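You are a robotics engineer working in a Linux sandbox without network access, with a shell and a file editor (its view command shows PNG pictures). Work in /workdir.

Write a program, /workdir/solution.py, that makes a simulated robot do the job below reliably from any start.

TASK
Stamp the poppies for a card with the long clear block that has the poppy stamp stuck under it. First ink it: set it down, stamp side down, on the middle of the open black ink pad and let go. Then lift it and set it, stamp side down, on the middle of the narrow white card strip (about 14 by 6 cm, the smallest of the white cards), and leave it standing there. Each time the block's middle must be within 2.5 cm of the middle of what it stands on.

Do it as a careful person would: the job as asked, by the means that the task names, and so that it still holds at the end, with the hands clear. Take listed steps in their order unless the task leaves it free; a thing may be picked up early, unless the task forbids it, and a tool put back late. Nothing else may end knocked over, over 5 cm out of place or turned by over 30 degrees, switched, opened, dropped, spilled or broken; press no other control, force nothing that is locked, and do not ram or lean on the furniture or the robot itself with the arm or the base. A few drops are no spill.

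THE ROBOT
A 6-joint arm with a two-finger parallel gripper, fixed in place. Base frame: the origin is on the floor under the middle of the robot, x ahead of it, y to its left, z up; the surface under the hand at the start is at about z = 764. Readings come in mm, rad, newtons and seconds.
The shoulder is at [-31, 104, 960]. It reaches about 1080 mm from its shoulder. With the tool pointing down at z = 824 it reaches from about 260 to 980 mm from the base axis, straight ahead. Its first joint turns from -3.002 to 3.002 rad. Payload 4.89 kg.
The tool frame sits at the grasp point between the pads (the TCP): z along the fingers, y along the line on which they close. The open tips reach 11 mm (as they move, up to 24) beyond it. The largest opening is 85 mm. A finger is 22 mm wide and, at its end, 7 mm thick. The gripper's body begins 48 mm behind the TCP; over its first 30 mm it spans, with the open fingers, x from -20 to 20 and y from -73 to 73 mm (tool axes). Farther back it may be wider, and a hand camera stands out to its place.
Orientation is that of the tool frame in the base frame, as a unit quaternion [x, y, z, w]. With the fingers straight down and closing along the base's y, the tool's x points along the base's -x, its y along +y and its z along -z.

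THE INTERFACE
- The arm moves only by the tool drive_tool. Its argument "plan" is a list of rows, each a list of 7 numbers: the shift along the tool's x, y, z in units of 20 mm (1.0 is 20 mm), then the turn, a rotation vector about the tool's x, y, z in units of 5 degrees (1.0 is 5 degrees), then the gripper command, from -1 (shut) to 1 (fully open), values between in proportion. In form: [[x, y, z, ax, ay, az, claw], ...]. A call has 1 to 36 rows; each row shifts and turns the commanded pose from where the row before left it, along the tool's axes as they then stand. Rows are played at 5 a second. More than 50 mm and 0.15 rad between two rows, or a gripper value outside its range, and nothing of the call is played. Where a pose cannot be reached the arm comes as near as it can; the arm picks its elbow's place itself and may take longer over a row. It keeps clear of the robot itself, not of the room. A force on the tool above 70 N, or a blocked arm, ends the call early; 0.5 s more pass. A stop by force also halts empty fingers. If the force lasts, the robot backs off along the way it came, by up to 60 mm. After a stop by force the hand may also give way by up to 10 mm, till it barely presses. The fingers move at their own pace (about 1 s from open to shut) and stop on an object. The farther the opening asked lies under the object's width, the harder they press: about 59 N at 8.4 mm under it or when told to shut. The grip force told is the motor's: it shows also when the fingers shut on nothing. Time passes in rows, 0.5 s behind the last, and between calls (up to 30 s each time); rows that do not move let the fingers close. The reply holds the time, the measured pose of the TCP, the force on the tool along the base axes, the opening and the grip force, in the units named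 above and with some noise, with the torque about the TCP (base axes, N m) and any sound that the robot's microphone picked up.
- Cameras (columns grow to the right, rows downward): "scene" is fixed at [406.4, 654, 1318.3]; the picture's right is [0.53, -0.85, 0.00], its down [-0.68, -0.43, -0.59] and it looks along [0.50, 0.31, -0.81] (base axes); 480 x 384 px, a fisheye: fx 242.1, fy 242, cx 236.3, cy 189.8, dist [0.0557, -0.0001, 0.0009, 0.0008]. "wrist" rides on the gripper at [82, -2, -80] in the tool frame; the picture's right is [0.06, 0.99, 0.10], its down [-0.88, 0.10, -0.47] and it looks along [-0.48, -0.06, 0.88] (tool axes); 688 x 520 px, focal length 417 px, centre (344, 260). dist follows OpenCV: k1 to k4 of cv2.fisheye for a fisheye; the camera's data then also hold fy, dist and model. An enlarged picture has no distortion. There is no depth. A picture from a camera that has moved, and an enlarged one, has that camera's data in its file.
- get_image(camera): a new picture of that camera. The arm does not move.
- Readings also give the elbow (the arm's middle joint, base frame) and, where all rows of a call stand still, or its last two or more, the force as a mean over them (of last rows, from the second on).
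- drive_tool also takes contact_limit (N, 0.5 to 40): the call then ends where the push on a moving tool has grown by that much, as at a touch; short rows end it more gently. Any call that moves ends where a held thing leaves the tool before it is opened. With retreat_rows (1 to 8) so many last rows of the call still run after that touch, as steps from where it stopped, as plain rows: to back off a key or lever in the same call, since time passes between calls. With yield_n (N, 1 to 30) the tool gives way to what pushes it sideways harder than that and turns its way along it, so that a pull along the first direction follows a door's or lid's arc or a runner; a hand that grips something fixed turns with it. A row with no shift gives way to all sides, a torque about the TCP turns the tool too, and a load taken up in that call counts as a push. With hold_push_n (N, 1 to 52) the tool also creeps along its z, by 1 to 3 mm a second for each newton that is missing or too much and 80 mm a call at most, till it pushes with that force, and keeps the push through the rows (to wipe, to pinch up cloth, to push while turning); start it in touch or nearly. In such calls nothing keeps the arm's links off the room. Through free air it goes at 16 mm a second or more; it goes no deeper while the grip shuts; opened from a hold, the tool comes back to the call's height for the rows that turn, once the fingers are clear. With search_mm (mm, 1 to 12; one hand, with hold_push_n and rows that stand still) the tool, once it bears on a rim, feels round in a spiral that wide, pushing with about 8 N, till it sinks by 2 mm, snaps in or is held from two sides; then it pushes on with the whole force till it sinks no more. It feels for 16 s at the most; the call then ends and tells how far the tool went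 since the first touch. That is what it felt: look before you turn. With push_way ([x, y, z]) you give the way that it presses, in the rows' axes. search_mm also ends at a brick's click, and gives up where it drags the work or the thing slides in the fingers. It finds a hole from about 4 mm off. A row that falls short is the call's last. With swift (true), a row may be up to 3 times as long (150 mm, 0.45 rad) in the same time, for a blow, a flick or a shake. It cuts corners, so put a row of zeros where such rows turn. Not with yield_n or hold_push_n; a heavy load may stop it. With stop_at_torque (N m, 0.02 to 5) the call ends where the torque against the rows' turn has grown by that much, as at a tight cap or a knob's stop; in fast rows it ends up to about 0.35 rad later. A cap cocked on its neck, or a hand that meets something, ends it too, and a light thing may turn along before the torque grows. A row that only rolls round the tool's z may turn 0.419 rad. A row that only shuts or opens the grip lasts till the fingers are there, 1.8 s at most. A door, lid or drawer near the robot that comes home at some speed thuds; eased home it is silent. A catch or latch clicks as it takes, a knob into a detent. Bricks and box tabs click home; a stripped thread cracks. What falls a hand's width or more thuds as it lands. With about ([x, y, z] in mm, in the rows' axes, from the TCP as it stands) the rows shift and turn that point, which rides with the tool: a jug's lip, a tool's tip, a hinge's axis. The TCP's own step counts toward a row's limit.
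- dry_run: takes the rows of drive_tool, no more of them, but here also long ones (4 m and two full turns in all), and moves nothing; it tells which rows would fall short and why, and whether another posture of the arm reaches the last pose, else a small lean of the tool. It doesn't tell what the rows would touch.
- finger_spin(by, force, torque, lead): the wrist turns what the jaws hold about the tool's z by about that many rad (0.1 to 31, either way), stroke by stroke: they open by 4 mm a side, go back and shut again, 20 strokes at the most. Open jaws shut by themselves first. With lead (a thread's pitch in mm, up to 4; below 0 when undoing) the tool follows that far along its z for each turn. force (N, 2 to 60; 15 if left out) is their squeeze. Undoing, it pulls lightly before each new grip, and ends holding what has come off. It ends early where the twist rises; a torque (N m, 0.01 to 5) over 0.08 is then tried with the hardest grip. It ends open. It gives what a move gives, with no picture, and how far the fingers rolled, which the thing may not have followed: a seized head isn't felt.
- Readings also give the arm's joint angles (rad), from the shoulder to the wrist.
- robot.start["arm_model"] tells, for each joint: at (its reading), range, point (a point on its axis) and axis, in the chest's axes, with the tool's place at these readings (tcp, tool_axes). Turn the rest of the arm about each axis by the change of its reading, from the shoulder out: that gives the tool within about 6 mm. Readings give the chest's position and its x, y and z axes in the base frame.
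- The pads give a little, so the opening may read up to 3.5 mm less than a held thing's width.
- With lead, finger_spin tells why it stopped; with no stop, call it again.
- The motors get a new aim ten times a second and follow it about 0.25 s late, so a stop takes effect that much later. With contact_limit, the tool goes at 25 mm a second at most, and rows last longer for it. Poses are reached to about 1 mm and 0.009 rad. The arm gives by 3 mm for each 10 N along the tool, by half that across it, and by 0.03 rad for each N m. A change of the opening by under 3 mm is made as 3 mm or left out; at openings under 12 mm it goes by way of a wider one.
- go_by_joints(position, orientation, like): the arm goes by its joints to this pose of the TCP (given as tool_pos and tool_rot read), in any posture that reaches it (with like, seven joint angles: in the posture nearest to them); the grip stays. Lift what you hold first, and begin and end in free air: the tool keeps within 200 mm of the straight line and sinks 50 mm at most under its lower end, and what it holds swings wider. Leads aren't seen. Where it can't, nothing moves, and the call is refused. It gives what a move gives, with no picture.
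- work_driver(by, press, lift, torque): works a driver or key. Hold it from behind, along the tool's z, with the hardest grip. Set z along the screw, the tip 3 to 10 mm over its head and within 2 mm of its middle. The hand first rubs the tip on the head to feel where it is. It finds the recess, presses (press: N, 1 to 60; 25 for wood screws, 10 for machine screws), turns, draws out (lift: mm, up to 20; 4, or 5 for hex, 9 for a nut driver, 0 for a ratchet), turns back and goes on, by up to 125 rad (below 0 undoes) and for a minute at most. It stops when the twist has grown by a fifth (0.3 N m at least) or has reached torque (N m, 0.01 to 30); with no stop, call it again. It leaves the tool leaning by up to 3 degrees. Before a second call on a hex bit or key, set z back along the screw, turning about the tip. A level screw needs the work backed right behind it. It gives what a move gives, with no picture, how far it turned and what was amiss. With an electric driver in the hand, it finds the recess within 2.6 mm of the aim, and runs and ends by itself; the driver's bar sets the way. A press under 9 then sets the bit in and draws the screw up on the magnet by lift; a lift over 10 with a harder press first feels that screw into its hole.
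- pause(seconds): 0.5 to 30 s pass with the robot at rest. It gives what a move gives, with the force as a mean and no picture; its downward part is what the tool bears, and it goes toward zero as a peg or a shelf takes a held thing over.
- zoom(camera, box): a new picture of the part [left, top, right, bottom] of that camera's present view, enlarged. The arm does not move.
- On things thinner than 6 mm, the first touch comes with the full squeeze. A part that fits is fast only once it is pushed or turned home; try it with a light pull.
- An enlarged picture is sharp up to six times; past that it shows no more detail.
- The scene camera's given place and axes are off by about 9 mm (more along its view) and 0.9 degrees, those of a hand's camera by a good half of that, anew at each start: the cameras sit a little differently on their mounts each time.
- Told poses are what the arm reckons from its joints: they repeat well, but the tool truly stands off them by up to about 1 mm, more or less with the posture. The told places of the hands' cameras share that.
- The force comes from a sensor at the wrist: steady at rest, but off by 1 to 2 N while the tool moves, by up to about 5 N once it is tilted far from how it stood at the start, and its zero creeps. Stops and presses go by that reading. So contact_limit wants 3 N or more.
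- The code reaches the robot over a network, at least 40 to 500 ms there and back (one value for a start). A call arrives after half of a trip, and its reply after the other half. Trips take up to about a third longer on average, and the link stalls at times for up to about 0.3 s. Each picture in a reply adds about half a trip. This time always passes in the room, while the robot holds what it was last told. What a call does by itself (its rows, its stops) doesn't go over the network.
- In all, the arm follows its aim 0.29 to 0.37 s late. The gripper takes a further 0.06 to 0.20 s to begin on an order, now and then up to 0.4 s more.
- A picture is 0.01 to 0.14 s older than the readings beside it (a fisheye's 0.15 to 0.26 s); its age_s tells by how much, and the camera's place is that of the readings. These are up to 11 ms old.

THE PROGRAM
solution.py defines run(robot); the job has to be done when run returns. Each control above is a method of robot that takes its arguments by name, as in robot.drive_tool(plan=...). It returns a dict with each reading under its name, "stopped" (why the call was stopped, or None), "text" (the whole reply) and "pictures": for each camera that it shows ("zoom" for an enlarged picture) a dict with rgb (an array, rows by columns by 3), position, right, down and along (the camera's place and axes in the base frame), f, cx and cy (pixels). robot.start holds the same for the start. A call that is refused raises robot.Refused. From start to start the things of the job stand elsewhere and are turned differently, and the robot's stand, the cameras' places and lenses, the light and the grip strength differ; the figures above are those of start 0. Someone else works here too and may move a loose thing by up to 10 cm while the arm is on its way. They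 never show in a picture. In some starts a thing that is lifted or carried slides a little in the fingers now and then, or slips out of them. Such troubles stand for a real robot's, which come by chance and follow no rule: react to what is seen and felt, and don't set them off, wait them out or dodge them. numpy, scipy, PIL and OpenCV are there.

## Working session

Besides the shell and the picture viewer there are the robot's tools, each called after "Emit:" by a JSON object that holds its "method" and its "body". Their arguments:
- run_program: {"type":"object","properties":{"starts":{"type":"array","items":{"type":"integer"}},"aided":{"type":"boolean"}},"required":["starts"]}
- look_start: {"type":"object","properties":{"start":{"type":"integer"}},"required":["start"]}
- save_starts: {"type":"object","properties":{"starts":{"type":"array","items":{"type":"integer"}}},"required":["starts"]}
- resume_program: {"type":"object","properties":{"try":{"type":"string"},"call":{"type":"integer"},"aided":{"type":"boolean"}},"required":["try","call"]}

Start 0 reads:
t: 0.0
tool_pos: [317.9, 402.5, 981.7]
tool_rot: [0.0, 1.0, 0.0, 0.0]
ft_force: [0.0, 0.0, 0.0]
wrist_torque: [0.0, 0.0, 0.0]
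gripper_width: 85.0
grasp_force: 0.1
joint angles: [0.717, 0.003, 0.0, 1.991, 1.995, 1.571, 0.717]
elbow: [56.1, 5.9, 1384.9]
chest position: [-0.1, -0.0, 960.0]
chest axes: [[1.0, -0.0003, 0.0], [0.0003, 1.0, 0.0], [0.0, 0.0, 1.0]]
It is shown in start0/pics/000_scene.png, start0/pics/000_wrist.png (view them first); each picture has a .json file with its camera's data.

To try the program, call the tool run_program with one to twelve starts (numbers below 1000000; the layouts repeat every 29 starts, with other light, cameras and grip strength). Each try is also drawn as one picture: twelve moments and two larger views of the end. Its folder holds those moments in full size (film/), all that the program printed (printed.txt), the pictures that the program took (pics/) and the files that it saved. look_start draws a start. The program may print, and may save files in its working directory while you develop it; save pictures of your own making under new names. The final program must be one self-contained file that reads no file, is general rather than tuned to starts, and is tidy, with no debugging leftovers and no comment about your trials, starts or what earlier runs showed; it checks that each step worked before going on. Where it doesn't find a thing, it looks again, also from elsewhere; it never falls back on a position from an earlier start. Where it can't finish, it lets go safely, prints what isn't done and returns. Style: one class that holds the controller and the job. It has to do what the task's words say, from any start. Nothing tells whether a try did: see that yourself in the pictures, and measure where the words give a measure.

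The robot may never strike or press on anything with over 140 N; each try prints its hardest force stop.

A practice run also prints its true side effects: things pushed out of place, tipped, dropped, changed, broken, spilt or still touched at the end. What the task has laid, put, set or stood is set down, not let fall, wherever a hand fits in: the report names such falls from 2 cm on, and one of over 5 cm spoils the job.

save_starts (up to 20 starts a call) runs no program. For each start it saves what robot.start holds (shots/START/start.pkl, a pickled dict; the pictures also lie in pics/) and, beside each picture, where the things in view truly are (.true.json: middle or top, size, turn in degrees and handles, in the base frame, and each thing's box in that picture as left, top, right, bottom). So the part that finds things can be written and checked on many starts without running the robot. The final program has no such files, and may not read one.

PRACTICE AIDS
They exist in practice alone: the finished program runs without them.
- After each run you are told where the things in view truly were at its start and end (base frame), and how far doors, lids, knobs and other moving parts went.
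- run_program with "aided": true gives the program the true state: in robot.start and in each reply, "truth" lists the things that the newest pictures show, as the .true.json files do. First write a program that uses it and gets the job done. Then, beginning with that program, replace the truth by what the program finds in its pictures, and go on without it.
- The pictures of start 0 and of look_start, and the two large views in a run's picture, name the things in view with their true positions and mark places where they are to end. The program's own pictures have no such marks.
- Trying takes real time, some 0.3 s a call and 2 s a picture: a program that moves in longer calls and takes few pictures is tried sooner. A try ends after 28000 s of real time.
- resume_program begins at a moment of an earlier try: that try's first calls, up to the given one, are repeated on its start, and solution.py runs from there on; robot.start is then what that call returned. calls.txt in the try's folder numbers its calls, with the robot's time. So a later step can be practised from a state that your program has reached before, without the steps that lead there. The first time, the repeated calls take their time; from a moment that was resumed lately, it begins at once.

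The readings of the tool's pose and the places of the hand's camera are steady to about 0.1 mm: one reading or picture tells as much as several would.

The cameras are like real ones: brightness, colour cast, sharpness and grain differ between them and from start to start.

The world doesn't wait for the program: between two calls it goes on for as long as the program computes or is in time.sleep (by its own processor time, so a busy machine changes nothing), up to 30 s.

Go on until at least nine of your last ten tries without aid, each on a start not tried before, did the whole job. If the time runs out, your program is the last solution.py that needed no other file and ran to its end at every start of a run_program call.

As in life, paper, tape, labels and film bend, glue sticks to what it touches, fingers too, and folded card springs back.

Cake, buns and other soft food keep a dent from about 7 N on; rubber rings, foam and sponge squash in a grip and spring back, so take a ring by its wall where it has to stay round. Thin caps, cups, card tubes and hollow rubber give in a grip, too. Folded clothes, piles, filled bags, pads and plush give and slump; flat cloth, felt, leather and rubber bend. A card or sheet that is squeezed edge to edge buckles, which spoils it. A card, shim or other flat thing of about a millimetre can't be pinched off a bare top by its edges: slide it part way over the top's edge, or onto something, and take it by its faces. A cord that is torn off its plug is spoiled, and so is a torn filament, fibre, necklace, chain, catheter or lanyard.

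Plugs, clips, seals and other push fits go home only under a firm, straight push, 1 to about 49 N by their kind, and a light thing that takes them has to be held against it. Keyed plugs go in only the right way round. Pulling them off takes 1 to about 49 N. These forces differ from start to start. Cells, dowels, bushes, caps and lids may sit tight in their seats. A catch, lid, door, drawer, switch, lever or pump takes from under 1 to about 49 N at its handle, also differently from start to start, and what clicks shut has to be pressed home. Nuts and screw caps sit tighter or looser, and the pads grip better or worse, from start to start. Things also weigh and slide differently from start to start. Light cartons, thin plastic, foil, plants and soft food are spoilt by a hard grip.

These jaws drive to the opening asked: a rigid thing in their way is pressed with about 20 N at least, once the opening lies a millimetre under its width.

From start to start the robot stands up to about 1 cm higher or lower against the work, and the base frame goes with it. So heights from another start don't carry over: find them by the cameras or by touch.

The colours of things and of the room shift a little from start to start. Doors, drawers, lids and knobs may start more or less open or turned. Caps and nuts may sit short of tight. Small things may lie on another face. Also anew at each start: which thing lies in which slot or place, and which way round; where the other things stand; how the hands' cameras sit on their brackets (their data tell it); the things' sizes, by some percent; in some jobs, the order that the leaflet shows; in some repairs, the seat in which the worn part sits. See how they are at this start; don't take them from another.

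```bash
cd /workdir; ls -laR . | head -50; cat start0/pics/*.json; nproc; python3 -c "import cv2, scipy, numpy; print(cv2.__version__, scipy.__version__, numpy.__version__)"
```

```text
.:
total 16
drwxr-xr-x  4 agent agent 4096 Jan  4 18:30 .
drwxr-xr-x 22 root  root  4096 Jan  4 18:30 ..
drwxr-xr-x  2 agent agent 4096 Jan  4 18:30 pics
drwxr-xr-x  3 agent agent 4096 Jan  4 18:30 start0

./pics:
total 8
drwxr-xr-x 2 agent agent 4096 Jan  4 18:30 .
drwxr-xr-x 4 agent agent 4096 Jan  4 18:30 ..

./start0:
total 12
drwxr-xr-x 3 agent agent 4096 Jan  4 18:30 .
drwxr-xr-x 4 agent agent 4096 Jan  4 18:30 ..
drwxr-xr-x 2 agent agent 4096 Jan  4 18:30 pics

./start0/pics:
total 788
drwxr-xr-x 2 agent agent   4096 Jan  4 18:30 .
drwxr-xr-x 3 agent agent   4096 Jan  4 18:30 ..
-rw-r--r-- 1 agent agent    272 Jan  1  1970 000_scene.json
-rw-r--r-- 1 agent agent 282273 Jan  1  1970 000_scene.png
-rw-r--r-- 1 agent agent    196 Jan  1  1970 000_wrist.json
-rw-r--r-- 1 agent agent 505224 Jan  1  1970 000_wrist.png
{"position": [406.4, 654.0, 1318.3], "right": [0.5283, -0.8491, 0.0], "down": [-0.6839, -0.4255, -0.5927], "along": [0.5032, 0.3131, -0.8054], "f": 242.1, "cx": 236.3, "cy": 189.8, "fy": 242.0, "dist": [0.0557, -0.0001, 0.0009, 0.0008], "model": "fisheye", "age_s": 0.231}{"position": [237.1, 401.5, 1061.8], "right": [-0.063, 0.9929, -0.1016], "down": [0.877, 0.1036, 0.4693], "along": [0.4764, -0.0595, -0.8772], "f": 417.0, "cx": 344.0, "cy": 260.0, "age_s": 0.042}2
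4.12.0 1.16.1 2.3.5
```

View /workdir/start0/pics/000_scene.png

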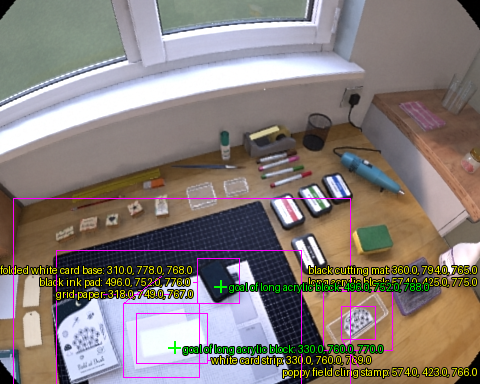

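View /workdir/start0/pics/000_wrist.png

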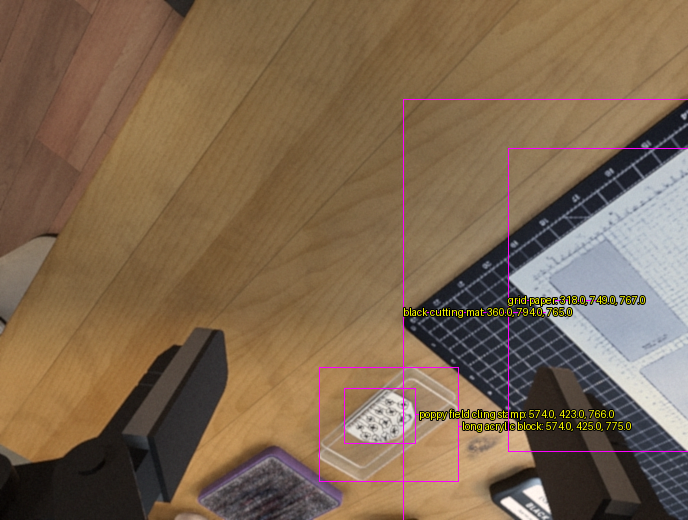

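Emit:
{"method": "save_starts", "body": {"starts": [0,1,2,3,4,5,6,7,8,9,10,11,12,13,14,15,16,17,18,19]}}

```text
shots/0: start.pkl, pics/000_scene.true.json, pics/000_wrist.true.json
shots/1: start.pkl, pics/000_scene.true.json, pics/000_wrist.true.json
shots/2: start.pkl, pics/000_scene.true.json, pics/000_wrist.true.json
shots/3: start.pkl, pics/000_scene.true.json, pics/000_wrist.true.json
shots/4: start.pkl, pics/000_scene.true.json, pics/000_wrist.true.json
shots/5: start.pkl, pics/000_scene.true.json, pics/000_wrist.true.json
shots/6: start.pkl, pics/000_scene.true.json, pics/000_wrist.true.json
shots/7: start.pkl, pics/000_scene.true.json, pics/000_wrist.true.json
shots/8: start.pkl, pics/000_scene.true.json, pics/000_wrist.true.json
shots/9: start.pkl, pics/000_scene.true.json, pics/000_wrist.true.json
shots/10: start.pkl, pics/000_scene.true.json, pics/000_wrist.true.json
shots/11: start.pkl, pics/000_scene.true.json, pics/000_wrist.true.json
shots/12: start.pkl, pics/000_scene.true.json, pics/000_wrist.true.json
shots/13: start.pkl, pics/000_scene.true.json, pics/000_wrist.true.json
shots/14: start.pkl, pics/000_scene.true.json, pics/000_wrist.true.json
shots/15: start.pkl, pics/000_scene.true.json, pics/000_wrist.true.json
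shots/16: start.pkl, pics/000_scene.true.json, pics/000_wrist.true.json
shots/17: start.pkl, pics/000_scene.true.json, pics/000_wrist.true.json
shots/18: start.pkl, pics/000_scene.true.json, pics/000_wrist.true.json
shots/19: start.pkl, pics/000_scene.true.json, pics/000_wrist.true.json
```

```bash
cd /workdir; ls -R shots/0; cat shots/0/pics/*.true.json; python3 -c "
import pickle
d=pickle.load(open('shots/0/start.pkl','rb'))
for k,v in d.items():
    if k=='pictures':
        for c,p in v.items():
            print(c,{a:(b if a!='rgb' else b.shape) for a,b in p.items()})
    else: print(k,repr(v))
"
```

```text
shots/0:
pics
start.pkl

shots/0/pics:
000_scene.json
000_scene.png
000_scene.true.json
000_wrist.json
000_wrist.png
000_wrist.true.json
{"time_s": 0.0, "things": [{"name": "long acrylic block", "centre": [574.0, 425.0, 775.0], "size": [148.0, 59.0, 16.0], "yaw": -33.0, "tilt": 0, "foot_top_z": [767.0, 784.0], "box": [323, 291, 392, 350]}, {"name": "black ink pad", "centre": [496.0, 752.0, 776.0], "size": [66.0, 97.0, 18.0], "yaw": 153.0, "tilt": 0, "foot_top_z": [767.0, 785.0], "box": [197, 258, 239, 303]}, {"name": "white card strip", "centre": [330.0, 760.0, 769.0], "corners": [[401.0, 737.0, 769.0], [295.0, 827.0, 770.0], [258.0, 783.0, 769.0], [365.0, 693.0, 769.0]], "top_z": 770.0, "own_corners": [[258.0, 783.0, 769.0], [365.0, 693.0, 769.0], [401.0, 737.0, 769.0], [295.0, 827.0, 770.0]], "lies_open": 1.0, "box": [136, 313, 207, 363]}, {"name": "poppy field cling stamp", "centre": [574.0, 423.0, 766.0], "size": [76.0, 50.0, 4.0], "yaw": 147.0, "tilt": 180, "foot_top_z": [764.0, 768.0], "box": [341, 306, 375, 339]}, {"name": "grid paper", "centre": [318.0, 749.0, 767.0], "corners": [[573.0, 721.0, 767.0], [238.0, 993.0, 767.0], [62.0, 776.0, 767.0], [397.0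, 504.0, 767.0]], "top_z": 767.0, "own_corners": [[62.0, 776.0, 767.0], [397.0, 504.0, 767.0], [573.0, 721.0, 767.0], [238.0, 993.0, 767.0]], "lies_open": 1.0, "box": [56, 250, 301, 439]}, {"name": "folded white card base", "centre": [310.0, 778.0, 768.0], "corners": [[400.0, 778.0, 768.0], [292.0, 866.0, 768.0], [223.0, 783.0, 767.0], [332.0, 694.0, 767.0]], "top_z": 769.0, "own_corners": [[224.0, 783.0, 769.0], [332.0, 694.0, 769.0], [332.0, 694.0, 767.0], [223.0, 783.0, 767.0]], "lies_open": 0.52, "box": [123, 303, 199, 377]}, {"name": "black cutting mat", "centre": [360.0, 794.0, 765.0], "size": [610.0, 457.0, 3.0], "yaw": -39.0, "tilt": 0, "foot_top_z": [764.0, 767.0], "box": [13, 198, 350, 457]}]}{"time_s": 0.0, "things": [{"name": "long acrylic block", "centre": [574.0, 425.0, 775.0], "size": [148.0, 59.0, 16.0], "yaw": -33.0, "tilt": 0, "foot_top_z": [767.0, 784.0], "box": [319, 367, 458, 481]}, {"name": "black ink pad", "centre": [496.0, 752.0, 776.0], "size": [66.0, 97.0, 18.0], "yaw": 153.0, "tilt": 0, "foot_top_z": [767.0, 785.0]}, {"name": "white card strip", "centre": [330.0, 760.0, 769.0], "corners": [[401.0, 737.0, 769.0], [295.0, 827.0, 770.0], [258.0, 783.0, 769.0], [365.0, 693.0, 769.0]], "top_z": 770.0, "own_corners": [[258.0, 783.0, 769.0], [365.0, 693.0, 769.0], [401.0, 737.0, 769.0], [295.0, 827.0, 770.0]], "lies_open": 1.0}, {"name": "poppy field cling stamp", "centre": [574.0, 423.0, 766.0], "size": [76.0, 50.0, 4.0], "yaw": 147.0, "tilt": 180, "foot_top_z": [764.0, 768.0], "box": [344, 388, 415, 443]}, {"name": "grid paper", "centre": [318.0, 749.0, 767.0], "corners": [[573.0, 721.0, 767.0], [238.0, 993.0, 767.0], [62.0, 776.0, 767.0], [397.0, 504.0, 767.0]], "top_z": 767.0, "own_corners": [[62.0, 776.0, 767.0], [397.0, 504.0, 767.0], [573.0, 721.0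, 767.0], [238.0, 993.0, 767.0]], "lies_open": 1.0, "box": [508, 148, 688, 451]}, {"name": "folded white card base", "centre": [310.0, 778.0, 768.0], "corners": [[400.0, 778.0, 768.0], [292.0, 866.0, 768.0], [223.0, 783.0, 767.0], [332.0, 694.0, 767.0]], "top_z": 769.0, "own_corners": [[224.0, 783.0, 769.0], [332.0, 694.0, 769.0], [332.0, 694.0, 767.0], [223.0, 783.0, 767.0]], "lies_open": 0.52}, {"name": "black cutting mat", "centre": [360.0, 794.0, 765.0], "size": [610.0, 457.0, 3.0], "yaw": -39.0, "tilt": 0, "foot_top_z": [764.0, 767.0], "box": [403, 99, 688, 520]}]}stopped None
text 't: 0.0\ntool_pos: [317.9, 402.5, 981.7]\ntool_rot: [0.0, 1.0, 0.0, 0.0]\nft_force: [0.0, 0.0, 0.0]\nwrist_torque: [0.0, 0.0, 0.0]\ngripper_width: 85.0\ngrasp_force: 0.1\njoint angles: [0.717, 0.003, 0.0, 1.991, 1.995, 1.571, 0.717]\nelbow: [56.1, 5.9, 1384.9]\nchest position: [-0.1, -0.0, 960.0]\nchest axes: [[1.0, -0.0003, 0.0], [0.0003, 1.0, 0.0], [0.0, 0.0, 1.0]]'
t 0.0
tool_pos [317.9, 402.5, 981.7]
tool_rot [0.0, 1.0, 0.0, 0.0]
ft_force [0.0, 0.0, 0.0]
wrist_torque [0.0, 0.0, 0.0]
gripper_width 85.0
grasp_force 0.1
joint angles [0.717, 0.003, 0.0, 1.991, 1.995, 1.571, 0.717]
elbow [56.1, 5.9, 1384.9]
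chest position [-0.1, -0.0, 960.0]
chest axes [[1.0, -0.0003, 0.0], [0.0003, 1.0, 0.0], [0.0, 0.0, 1.0]]
scene {'position': array([ 406.4,  654. , 1318.3]), 'right': array([ 0.5283, -0.8491,  0.    ]), 'down': array([-0.6839, -0.4255, -0.5927]), 'along': array([ 0.5032,  0.3131, -0.8054]), 'f': 242.1, 'cx': 236.3, 'cy': 189.8, 'fy': 242.0, 'dist': array([ 0.0557, -0.0001,  0.0009,  0.0008]), 'model': 'fisheye', 'age_s': 0.231, 'rgb': (384, 480, 3)}
wrist {'position': array([ 237.1,  401.5, 1061.8]), 'right': array([-0.063 ,  0.9929, -0.1016]), 'down': array([0.877 , 0.1036, 0.4693]), 'along': array([ 0.4764, -0.0595, -0.8772]), 'f': 417.0, 'cx': 344.0, 'cy': 260.0, 'age_s': 0.042, 'rgb': (520, 688, 3)}
arm_model {'at': [0.71733, 0.00332, 0.0, 1.99142, 1.99578, 1.57062, 0.71681], 'range': [[-2.96706, 2.96706], [-1.65806, 1.95477], [0.0, 0.0], [0.03491, 2.86234], [-1.15192, 4.76475], [-2.96706, 2.96706], [-3.05433, 3.05433]], 'point': [[60.0, 0.0, 0.0], [-30.7, 104.0, 0.0], [-30.7, 104.0, 0.0], [56.5, 6.2, 425.0], [325.7, 241.1, 263.7], [242.3, 336.8, 263.7], [317.7, 402.6, 163.8]], 'axis': [[0.0, 0.0, 1.0], [-0.6573, 0.7536, 0.0], [0.0, 0.0, 0.0], [-0.6573, 0.7536, 0.0], [0.6573, -0.7536, 0.0], [-0.7536, -0.6573, -0.001], [0.0006, 0.0007, -1.0]], 'slides': [False, False, False, False, False, False, False], 'tcp': [317.8, 402.7, 21.8], 'tool_axes': [[-1.0, -0.0004, -0.0006], [-0.0004, 1.0, 0.0007], [0.0006, 0.0007, -1.0]]}
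```

Emit:
{"method": "save_starts", "body": {"starts": [20,21,22,23,24,25,26,27,28]}}

```text
shots/20: start.pkl, pics/000_scene.true.json, pics/000_wrist.true.json
shots/21: start.pkl, pics/000_scene.true.json, pics/000_wrist.true.json
shots/22: start.pkl, pics/000_scene.true.json, pics/000_wrist.true.json
shots/23: start.pkl, pics/000_scene.true.json, pics/000_wrist.true.json
shots/24: start.pkl, pics/000_scene.true.json, pics/000_wrist.true.json
shots/25: start.pkl, pics/000_scene.true.json, pics/000_wrist.true.json
shots/26: start.pkl, pics/000_scene.true.json, pics/000_wrist.true.json
shots/27: start.pkl, pics/000_scene.true.json, pics/000_wrist.true.json
shots/28: start.pkl, pics/000_scene.true.json, pics/000_wrist.true.json
```

```bash
cd /workdir; cat > summ.py <<'E'
import pickle,json,numpy as np,sys,os
for s in sorted(map(int,os.listdir('shots'))):
    d=pickle.load(open(f'shots/{s}/start.pkl','rb'))
    T={t['name']:t for t in json.load(open(f'shots/{s}/pics/000_scene.true.json'))['things']}
    b=T['long acrylic block'];p=T['black ink pad'];c=T['white card strip'];m=T['black cutting mat'];st=T['poppy field cling stamp']
    k=np.array(c['own_corners']);e=k[1]-k[0];e2=k[2]-k[1]
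    print(s,'tool',d['tool_pos'],'B',b['centre'],b['size'],b['yaw'],b['foot_top_z'],'r%.0f'%np.hypot(*b['centre'][:2]),'| P',p['centre'],p['size'],p['yaw'],'r%.0f'%np.hypot(*p['centre'][:2]),'| C',c['centre'],'%.0f %.0fx%.0f'%(np.degrees(np.arctan2(e[1],e[0])),np.linalg.norm(e),np.linalg.norm(e2)),'| M',m['centre'],m['yaw'],'| S',np.array(st['centre'])-b['centre'],st['size'],st['yaw'], len(T), d['pictures']['scene']['position'])
E
python3 summ.py
```

```text
0 tool [317.9, 402.5, 981.7] B [574.0, 425.0, 775.0] [148.0, 59.0, 16.0] -33.0 [767.0, 784.0] r714 | P [496.0, 752.0, 776.0] [66.0, 97.0, 18.0] 153.0 r901 | C [330.0, 760.0, 769.0] -40 140x57 | M [360.0, 794.0, 765.0] -39.0 | S [ 0. -2. -9.] [76.0, 50.0, 4.0] 147.0 7 [ 406.4  654.  1318.3]Traceback (most recent call last):
  File "/workdir/summ.py", line 5, in <module>
    b=T['long acrylic block'];p=T['black ink pad'];c=T['white card strip'];m=T['black cutting mat'];st=T['poppy field cling stamp']
                                                                             ~^^^^^^^^^^^^^^^^^^^^^
KeyError: 'black cutting mat'
```

```bash
cd /workdir; cat > summ.py <<'E'
import pickle,json,numpy as np,sys,os
for s in sorted(map(int,os.listdir('shots'))):
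    d=pickle.load(open(f'shots/{s}/start.pkl','rb'))
    T={t['name']:t for t in json.load(open(f'shots/{s}/pics/000_scene.true.json'))['things']}
    b=T['long acrylic block'];p=T['black ink pad'];c=T['white card strip'];st=T['poppy field cling stamp']
    k=np.array(c['own_corners']);e=k[1]-k[0];e2=k[2]-k[1]
    I=lambda v:[int(round(x)) for x in v]
    print(s,'tool',I(d['tool_pos']),'B',I(b['centre']),I(b['size']),b['yaw'],I(b['foot_top_z']),'r%.0f'%np.hypot(*b['centre'][:2]),'| P',I(p['centre']),I(p['size']),p['yaw'],'r%.0f'%np.hypot(*p['centre'][:2]),'| C',I(c['centre']),'%.0f %.0fx%.0f'%(np.degrees(np.arctan2(e[1],e[0])),np.linalg.norm(e),np.linalg.norm(e2)),'| S',I(np.array(st['centre'])-b['centre']),I(st['size']),st['yaw'], I(d['pictures']['scene']['position']))
    print('     ',[n for n in T if n not in('long acrylic block','black ink pad','white card strip','poppy field cling stamp')])
E
python3 summ.py
```

```text
0 tool [318, 402, 982] B [574, 425, 775] [148, 59, 16] -33.0 [767, 784] r714 | P [496, 752, 776] [66, 97, 18] 153.0 r901 | C [330, 760, 769] -40 140x57 | S [0, -2, -9] [76, 50, 4] 147.0 [406, 654, 1318]
      ['grid paper', 'folded white card base', 'black cutting mat']
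1 tool [464, 251, 1038] B [715, 384, 774] [148, 59, 16] -44.0 [766, 783] r812 | P [687, 636, 775] [66, 97, 18] -64.0 r936 | C [539, 760, 768] -51 139x58 | S [0, -2, -9] [76, 50, 4] 136.0 [410, 643, 1323]
      []Traceback (most recent call last):
  File "/workdir/summ.py", line 5, in <module>
    b=T['long acrylic block'];p=T['black ink pad'];c=T['white card strip'];st=T['poppy field cling stamp']
                                                                              ~^^^^^^^^^^^^^^^^^^^^^^^^^^^
KeyError: 'poppy field cling stamp'
```

```bash
cd /workdir; cat > summ.py <<'E'
import pickle,json,numpy as np,sys,os
for s in sorted(map(int,os.listdir('shots'))):
    d=pickle.load(open(f'shots/{s}/start.pkl','rb'))
    T={}
    for cam in ('scene','wrist'):
        T.update({t['name']:t for t in json.load(open(f'shots/{s}/pics/000_{cam}.true.json'))['things']})
    b=T['long acrylic block'];p=T['black ink pad'];c=T['white card strip'];st=T.get('poppy field cling stamp')
    k=np.array(c['own_corners']);e=k[1]-k[0];e2=k[2]-k[1]
    I=lambda v:[int(round(x)) for x in v]
    print(s,'tool',I(d['tool_pos']),'B',I(b['centre']),I(b['size']),b['yaw'],I(b['foot_top_z']),'r%.0f'%np.hypot(*b['centre'][:2]),'| P',I(p['centre']),I(p['size']),p['yaw'],'r%.0f'%np.hypot(*p['centre'][:2]),'| C',I(c['centre']),'%.0f %.0fx%.0f'%(np.degrees(np.arctan2(e[1],e[0])),np.linalg.norm(e),np.linalg.norm(e2)),'| S',st and (I(np.array(st['centre'])-b['centre']),I(st['size']),st['yaw']), I(d['pictures']['scene']['position']),len(T), d['tool_rot'])
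E
python3 summ.py
```

```text
0 tool [318, 402, 982] B [574, 425, 775] [148, 59, 16] -33.0 [767, 784] r714 | P [496, 752, 776] [66, 97, 18] 153.0 r901 | C [330, 760, 769] -40 140x57 | S ([0, -2, -9], [76, 50, 4], 147.0) [406, 654, 1318] 7 [0.0, 1.0, 0.0, 0.0]
1 tool [464, 251, 1038] B [715, 384, 774] [148, 59, 16] -44.0 [766, 783] r812 | P [687, 636, 775] [66, 97, 18] -64.0 r936 | C [539, 760, 768] -51 139x58 | S ([0, -2, -9], [76, 50, 4], 136.0) [410, 643, 1323] 4 [0.0, 1.0, 0.001, 0.0]
2 tool [312, 342, 1006] B [758, 279, 777] [148, 59, 16] -40.0 [769, 785] r808 | P [688, 491, 778] [66, 97, 18] -7.0 r845 | C [557, 641, 770] -47 140x57 | S None [60, 642, 1488] 4 [-0.002, 1.0, 0.0, 0.001]
3 tool [528, 187, 1005] B [670, 329, 767] [148, 59, 16] -43.0 [759, 775] r746 | P [564, 789, 767] [66, 97, 18] 25.0 r970 | C [490, 702, 760] -51 140x57 | S ([0, -2, -10], [76, 50, 4], 137.0) [407, 642, 1313] 7 [0.0, 1.0, 0.0, -0.001]
4 tool [114, 519, 1063] B [699, 448, 777] [148, 59, 16] -40.0 [769, 785] r830 | P [692, 767, 777] [66, 97, 18] -20.0 r1033 | C [500, 811, 770] -48 139x57 | S None [62, 651, 1326] 3 [0.0, 1.0, 0.001, 0.0]
5 tool [521, 293, 1057] B [601, 344, 776] [148, 59, 16] -35.0 [768, 784] r692 | P [369, 490, 776] [66, 97, 18] 46.0 r613 | C [372, 690, 769] -43 139x57 | S ([1, -2, -10], [76, 50, 4], 145.0) [406, 642, 1322] 9 [0.0, 1.0, 0.0, 0.0]
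6 tool [476, 398, 969] B [694, 279, 763] [148, 59, 16] -38.0 [755, 771] r748 | P [544, 483, 763] [66, 97, 18] 40.0 r727 | C [481, 634, 756] -46 140x58 | S ([0, -2, -10], [76, 50, 4], 142.0) [213, -491, 1469] 8 [0.0, 1.0, -0.002, 0.0]
7 tool [323, 543, 1010] B [557, 406, 762] [148, 59, 16] -35.0 [754, 771] r689 | P [336, 576, 763] [66, 97, 18] 58.0 r667 | C [322, 748, 756] -42 140x57 | S ([0, -2, -9], [76, 50, 4], 145.0) [228, -495, 1307] 8 [0.0, 1.0, 0.0, 0.0]
8 tool [470, 433, 982] B [691, 430, 774] [148, 59, 16] -38.0 [766, 782] r814 | P [665, 763, 775] [66, 97, 18] -35.0 r1012 | C [480, 787, 768] -46 139x57 | S ([0, -2, -10], [76, 50, 4], 142.0) [414, 657, 1317] 10 [0.0, 1.0, 0.001, 0.0]
9 tool [304, 480, 964] B [709, 380, 774] [148, 59, 16] -44.0 [766, 782] r804 | P [601, 613, 775] [66, 97, 18] -71.0 r858 | C [536, 756, 768] -51 139x57 | S None [409, 644, 1321] 5 [0.0, 1.0, 0.0, 0.0]
10 tool [454, 230, 1018] B [706, 379, 771] [148, 59, 16] -42.0 [763, 779] r801 | P [482, 605, 772] [66, 97, 18] 67.0 r774 | C [520, 749, 764] -50 140x57 | S ([0, -2, -10], [76, 50, 4], 138.0) [231, 503, 1479] 5 [0.0, 1.0, 0.0, 0.001]
11 tool [344, 442, 1031] B [750, 267, 764] [148, 59, 16] -45.0 [756, 772] r796 | P [780, 542, 765] [66, 97, 18] -18.0 r950 | C [578, 645, 757] -52 140x57 | S None [60, -647, 1469] 6 [0.0, 1.0, 0.0, 0.0]
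12 tool [308, 507, 980] B [749, 246, 762] [148, 59, 16] -42.0 [754, 770] r788 | P [551, 437, 763] [66, 97, 18] -155.0 r703 | C [561, 615, 756] -49 140x57 | S None [46, -490, 1469] 9 [0.0, 1.0, 0.0, 0.0]
13 tool [599, 69, 1032] B [743, 327, 770] [148, 59, 16] -45.0 [762, 778] r812 | P [536, 593, 771] [66, 97, 18] -156.0 r799 | C [577, 706, 763] -53 139x57 | S ([0, -2, -10], [76, 50, 4], 135.0) [59, 507, 1477] 7 [0.0, 1.0, 0.0, 0.0]
14 tool [70, 509, 1026] B [698, 402, 781] [148, 59, 16] -38.0 [773, 789] r805 | P [513, 553, 781] [66, 97, 18] -10.0 r754 | C [487, 759, 774] -46 140x57 | S None [62, -496, 1492] 3 [-0.001, 1.0, 0.001, 0.001]
15 tool [373, 391, 992] B [574, 397, 777] [148, 59, 16] -35.0 [769, 785] r698 | P [456, 652, 777] [66, 97, 18] -59.0 r796 | C [343, 741, 770] -42 139x57 | S ([1, -2, -10], [76, 50, 4], 145.0) [226, -644, 1320] 9 [0.0, 1.0, 0.0, -0.001]
16 tool [40, 522, 960] B [730, 409, 774] [148, 59, 16] -41.0 [766, 782] r837 | P [638, 843, 774] [66, 97, 18] -92.0 r1057 | C [537, 776, 767] -49 140x57 | S None [54, 655, 1316] 3 [0.0, 1.0, 0.0, 0.0]
17 tool [218, 435, 954] B [732, 255, 768] [148, 59, 16] -44.0 [760, 776] r775 | P [523, 480, 769] [66, 97, 18] -145.0 r710 | C [560, 632, 762] -52 140x58 | S None [408, -498, 1472] 6 [0.001, 1.0, 0.0, -0.001]
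18 tool [516, 371, 1035] B [669, 321, 775] [148, 59, 16] -33.0 [767, 784] r742 | P [573, 563, 776] [66, 97, 18] 146.0 r803 | C [424, 654, 769] -40 139x57 | S ([1, -3, -9], [76, 50, 4], 147.0) [44, -640, 1483] 10 [-0.001, 1.0, 0.0, 0.0]
19 tool [417, 359, 1048] B [830, 280, 765] [148, 59, 16] -43.0 [757, 773] r876 | P [715, 437, 766] [66, 97, 18] -2.0 r838 | C [646, 651, 759] -50 139x57 | S None [407, 507, 1470] 3 [-0.001, 1.0, 0.0, 0.0]
20 tool [391, 370, 963] B [660, 419, 776] [148, 59, 16] -36.0 [768, 785] r782 | P [469, 580, 777] [66, 97, 18] 10.0 r746 | C [436, 767, 770] -44 139x57 | S ([0, -2, -9], [76, 50, 4], 144.0) [54, 655, 1478] 5 [0.0, 1.0, 0.0, 0.0]
21 tool [63, 562, 957] B [706, 277, 767] [148, 59, 16] -40.0 [759, 775] r758 | P [655, 548, 767] [66, 97, 18] 10.0 r854 | C [503, 638, 760] -47 139x57 | S None [407, -642, 1313] 4 [0.0, 1.0, 0.001, 0.0]
22 tool [244, 403, 1028] B [704, 458, 771] [148, 59, 16] -35.0 [763, 779] r840 | P [531, 607, 771] [66, 97, 18] -169.0 r806 | C [472, 802, 764] -42 140x57 | S None [230, 650, 1317] 3 [-0.001, 1.0, 0.0, 0.0]
23 tool [82, 490, 1041] B [783, 317, 769] [148, 59, 16] -40.0 [761, 777] r845 | P [767, 619, 770] [66, 97, 18] 137.0 r986 | C [580, 678, 763] -47 140x57 | S None [230, -645, 1477] 3 [0.0, 1.0, 0.0, 0.0]
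24 tool [38, 555, 999] B [682, 320, 762] [148, 59, 16] -33.0 [754, 770] r753 | P [539, 705, 762] [66, 97, 18] 42.0 r887 | C [441, 657, 755] -41 140x57 | S None [397, 644, 1304] 6 [0.0, 1.0, -0.001, 0.0]
25 tool [247, 428, 1011] B [649, 323, 772] [148, 59, 16] -34.0 [764, 780] r725 | P [445, 462, 772] [66, 97, 18] 33.0 r641 | C [411, 662, 765] -41 140x57 | S None [61, -643, 1486] 6 [-0.001, 1.0, 0.0, 0.0]
26 tool [464, -1, 1014] B [684, 348, 772] [148, 59, 16] -43.0 [764, 780] r767 | P [565, 500, 773] [66, 97, 18] 102.0 r754 | C [503, 721, 765] -50 139x57 | S None [57, 641, 1479] 3 [-0.001, 1.0, 0.001, 0.0]
27 tool [526, 369, 1021] B [648, 432, 766] [148, 59, 16] -36.0 [758, 774] r779 | P [503, 552, 767] [66, 97, 18] -42.0 r747 | C [421, 778, 759] -43 140x56 | S ([1, -2, -10], [76, 50, 4], 144.0) [400, 654, 1467] 9 [-0.001, 1.0, 0.0, 0.0]
28 tool [280, 474, 1047] B [715, 208, 780] [148, 59, 16] -46.0 [772, 789] r745 | P [708, 552, 781] [66, 97, 18] 70.0 r898 | C [550, 588, 774] -53 139x58 | S None [407, 647, 1323] 9 [0.0, 1.0, 0.0, 0.001]
```

```bash
cd /workdir; mkdir -p view; cat > mont.py <<'E'
import cv2,numpy as np,sys
def mont(files,cols,out,scale=1.0,labels=None):
    ims=[cv2.imread(f) if isinstance(f,str) else f for f in files]
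    h=max(i.shape[0] for i in ims);w=max(i.shape[1] for i in ims)
    rows=(len(ims)+cols-1)//cols
    M=np.zeros((rows*h,cols*w,3),np.uint8)
    for k,i in enumerate(ims):
        i=i.copy()
        if labels: cv2.putText(i,str(labels[k]),(5,22),0,0.7,(0,0,255),2)
        M[k//cols*h:k//cols*h+i.shape[0],k%cols*w:k%cols*w+i.shape[1]]=i
    if scale!=1: M=cv2.resize(M,None,fx=scale,fy=scale,interpolation=cv2.INTER_AREA if scale<1 else cv2.INTER_CUBIC)
    cv2.imwrite(out,M)
if __name__=='__main__':
    mont([f'shots/{s}/pics/000_scene.png' for s in range(12)],4,'view/sc0.png',labels=list(range(12)))
    mont([f'shots/{s}/pics/000_scene.png' for s in range(12,24)],4,'view/sc1.png',labels=list(range(12,24)))
    mont([f'shots/{s}/pics/000_wrist.png' for s in range(12)],4,'view/wr0.png',0.7,labels=list(range(12)))
E
python3 mont.py
```

```text
(no output)
```

View /workdir/view/sc0.png

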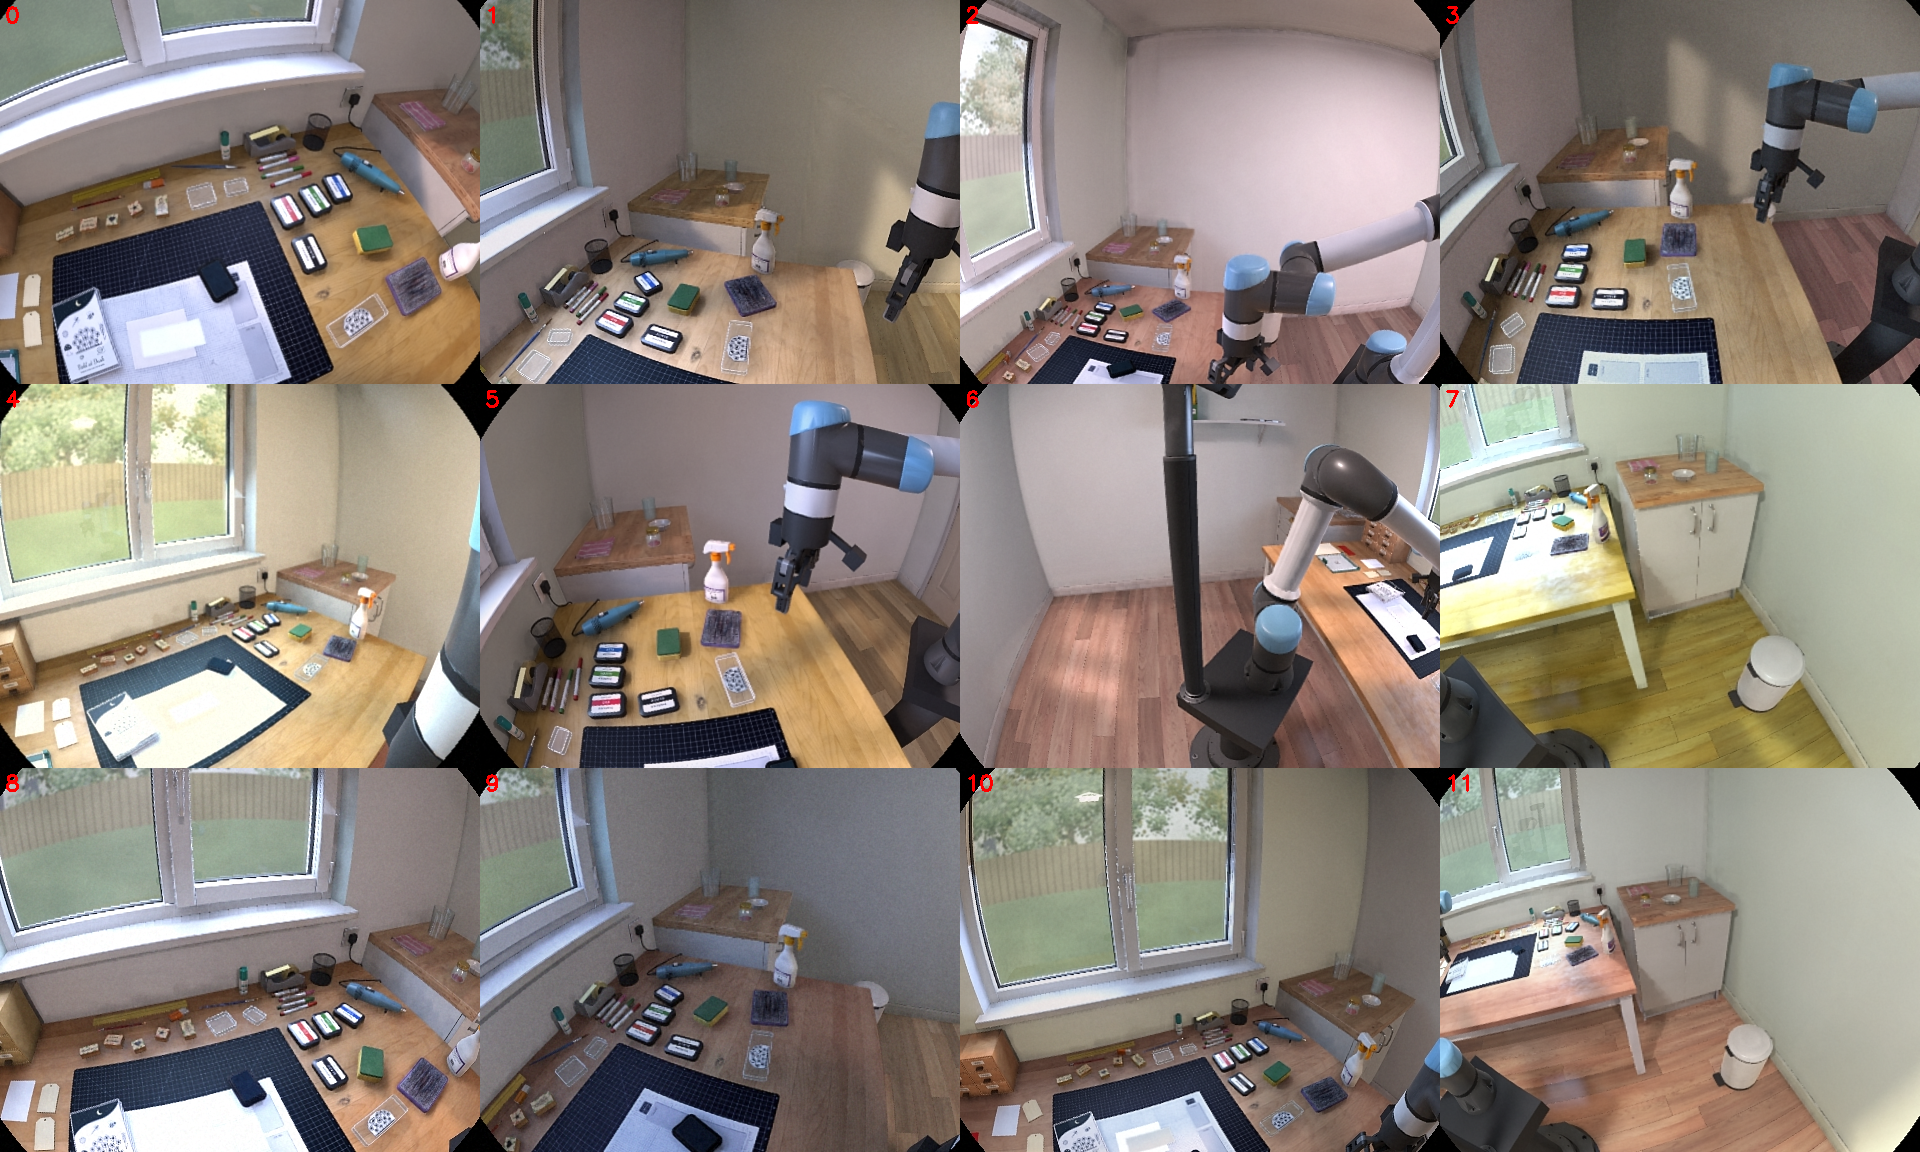

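View /workdir/view/wr0.png

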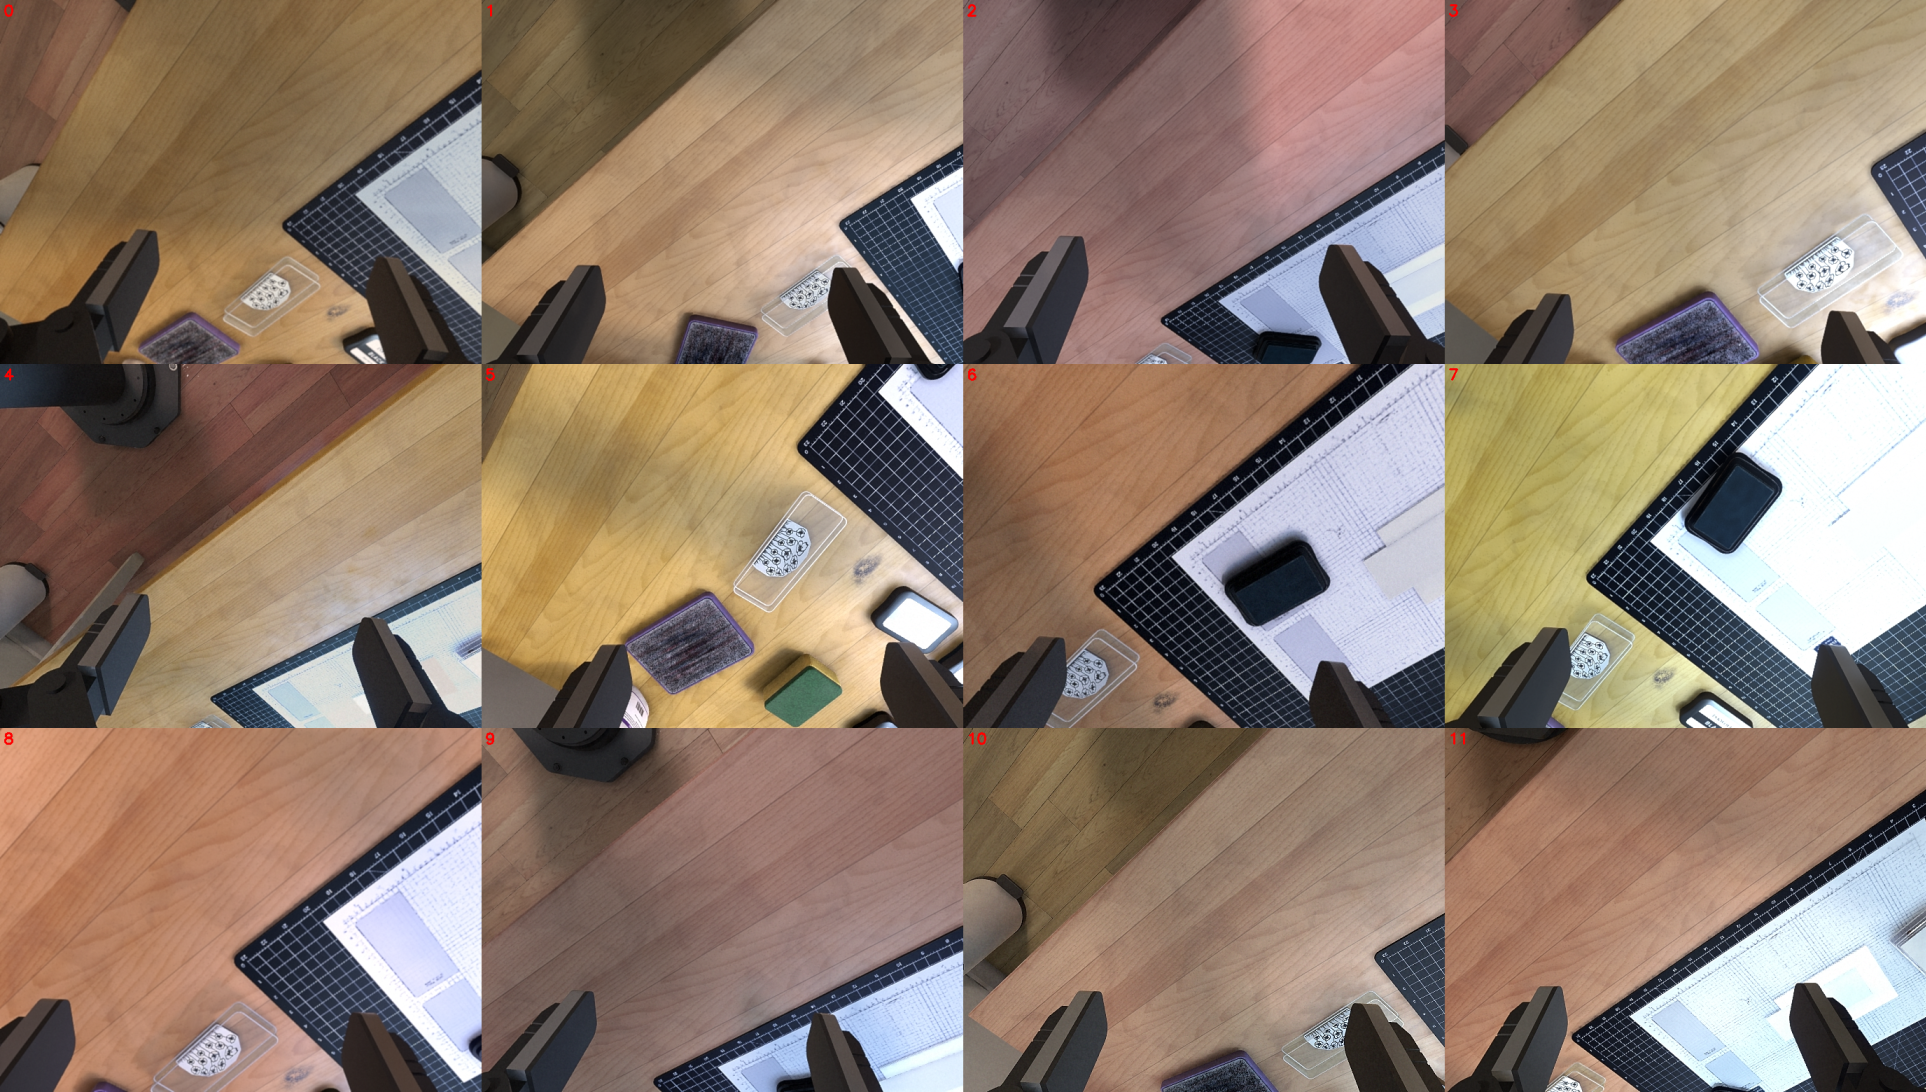

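```bash
cd /workdir; cat > solution.py <<'E'
import numpy as np, pickle
from scipy.spatial.transform import Rotation as Rot
def Rdown(yaw,lean=0):
    # camera looks toward heading yaw; lean>0 points the fingers toward that heading
    return (Rot.from_euler('z',yaw)*Rot.from_euler('y',np.pi-lean)).as_matrix()
class J:
    def __init__(s,r):
        s.r=r; s.last=r.start; s.log=[]
    def pose(s): return np.array(s.last['tool_pos']),Rot.from_quat(s.last['tool_rot']).as_matrix()
    def move(s,p,R,g=1,step=40,**kw):
        p0,R0=s.pose(); rv=Rot.from_matrix(R0.T@R).as_rotvec(); p=np.array(p,float)
        n=int(max(1,np.ceil(np.linalg.norm(p-p0)/step),np.ceil(np.linalg.norm(rv)/0.13)))
        rows=[]
        for i in range(n):
            Ri=R0@Rot.from_rotvec(rv*i/n).as_matrix()
            rows.append([*(Ri.T@(p-p0)/n/20),*(np.degrees(rv)/n/5),g])
        rows+= [[0]*6+[g]]*2
        s.last=s.r.drive_tool(plan=[[float(x) for x in r] for r in rows],**kw)
        p1,R1=s.pose()
        print('move',np.round(p),'err',np.round(p1-p,1),np.round(np.degrees(Rot.from_matrix(R.T@R1).as_rotvec()),2),s.last['stopped'],list(s.last.get('pictures',{})),s.last['t'])
    def pic(s,tag,box=None):
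        a=s.r.get_image(camera='wrist') if box is None else s.r.zoom(camera='wrist',box=box)
        s.log.append((tag,a)); print(tag,list(a), list(a['pictures']))
def run(robot):
    j=J(robot)
    T={t['name']:t for t in robot.start['truth']}
    print(list(T))
    b=np.array(T['long acrylic block']['centre']);p=np.array(T['black ink pad']['centre']);c=np.array(T['white card strip']['centre'])
    for az in (30,55):
        a=np.radians(az)
        j.move([60+480*np.cos(a),480*np.sin(a),1130],Rdown(a)); j.pic(f'survey{az}')
    print(j.last['text'])
    j.pic('surveyzoom',[230,250,460,424])
    for name,q in (('strip',c),('pad',p),('block',b)):
        a=np.arctan2(q[1],q[0]-60);u=np.array([np.cos(a),np.sin(a),0])
        for h in (220,100):
            j.move(q-u*((h+80)*0.45-82)+[0,0,h],Rdown(a)); j.pic(f'{name}{h}')
            if h==220: j.pic(f'{name}zoom',[172,110,516,370])
    pickle.dump(j.log,open('log.pkl','wb'))
E
```

```text
(no output)
```

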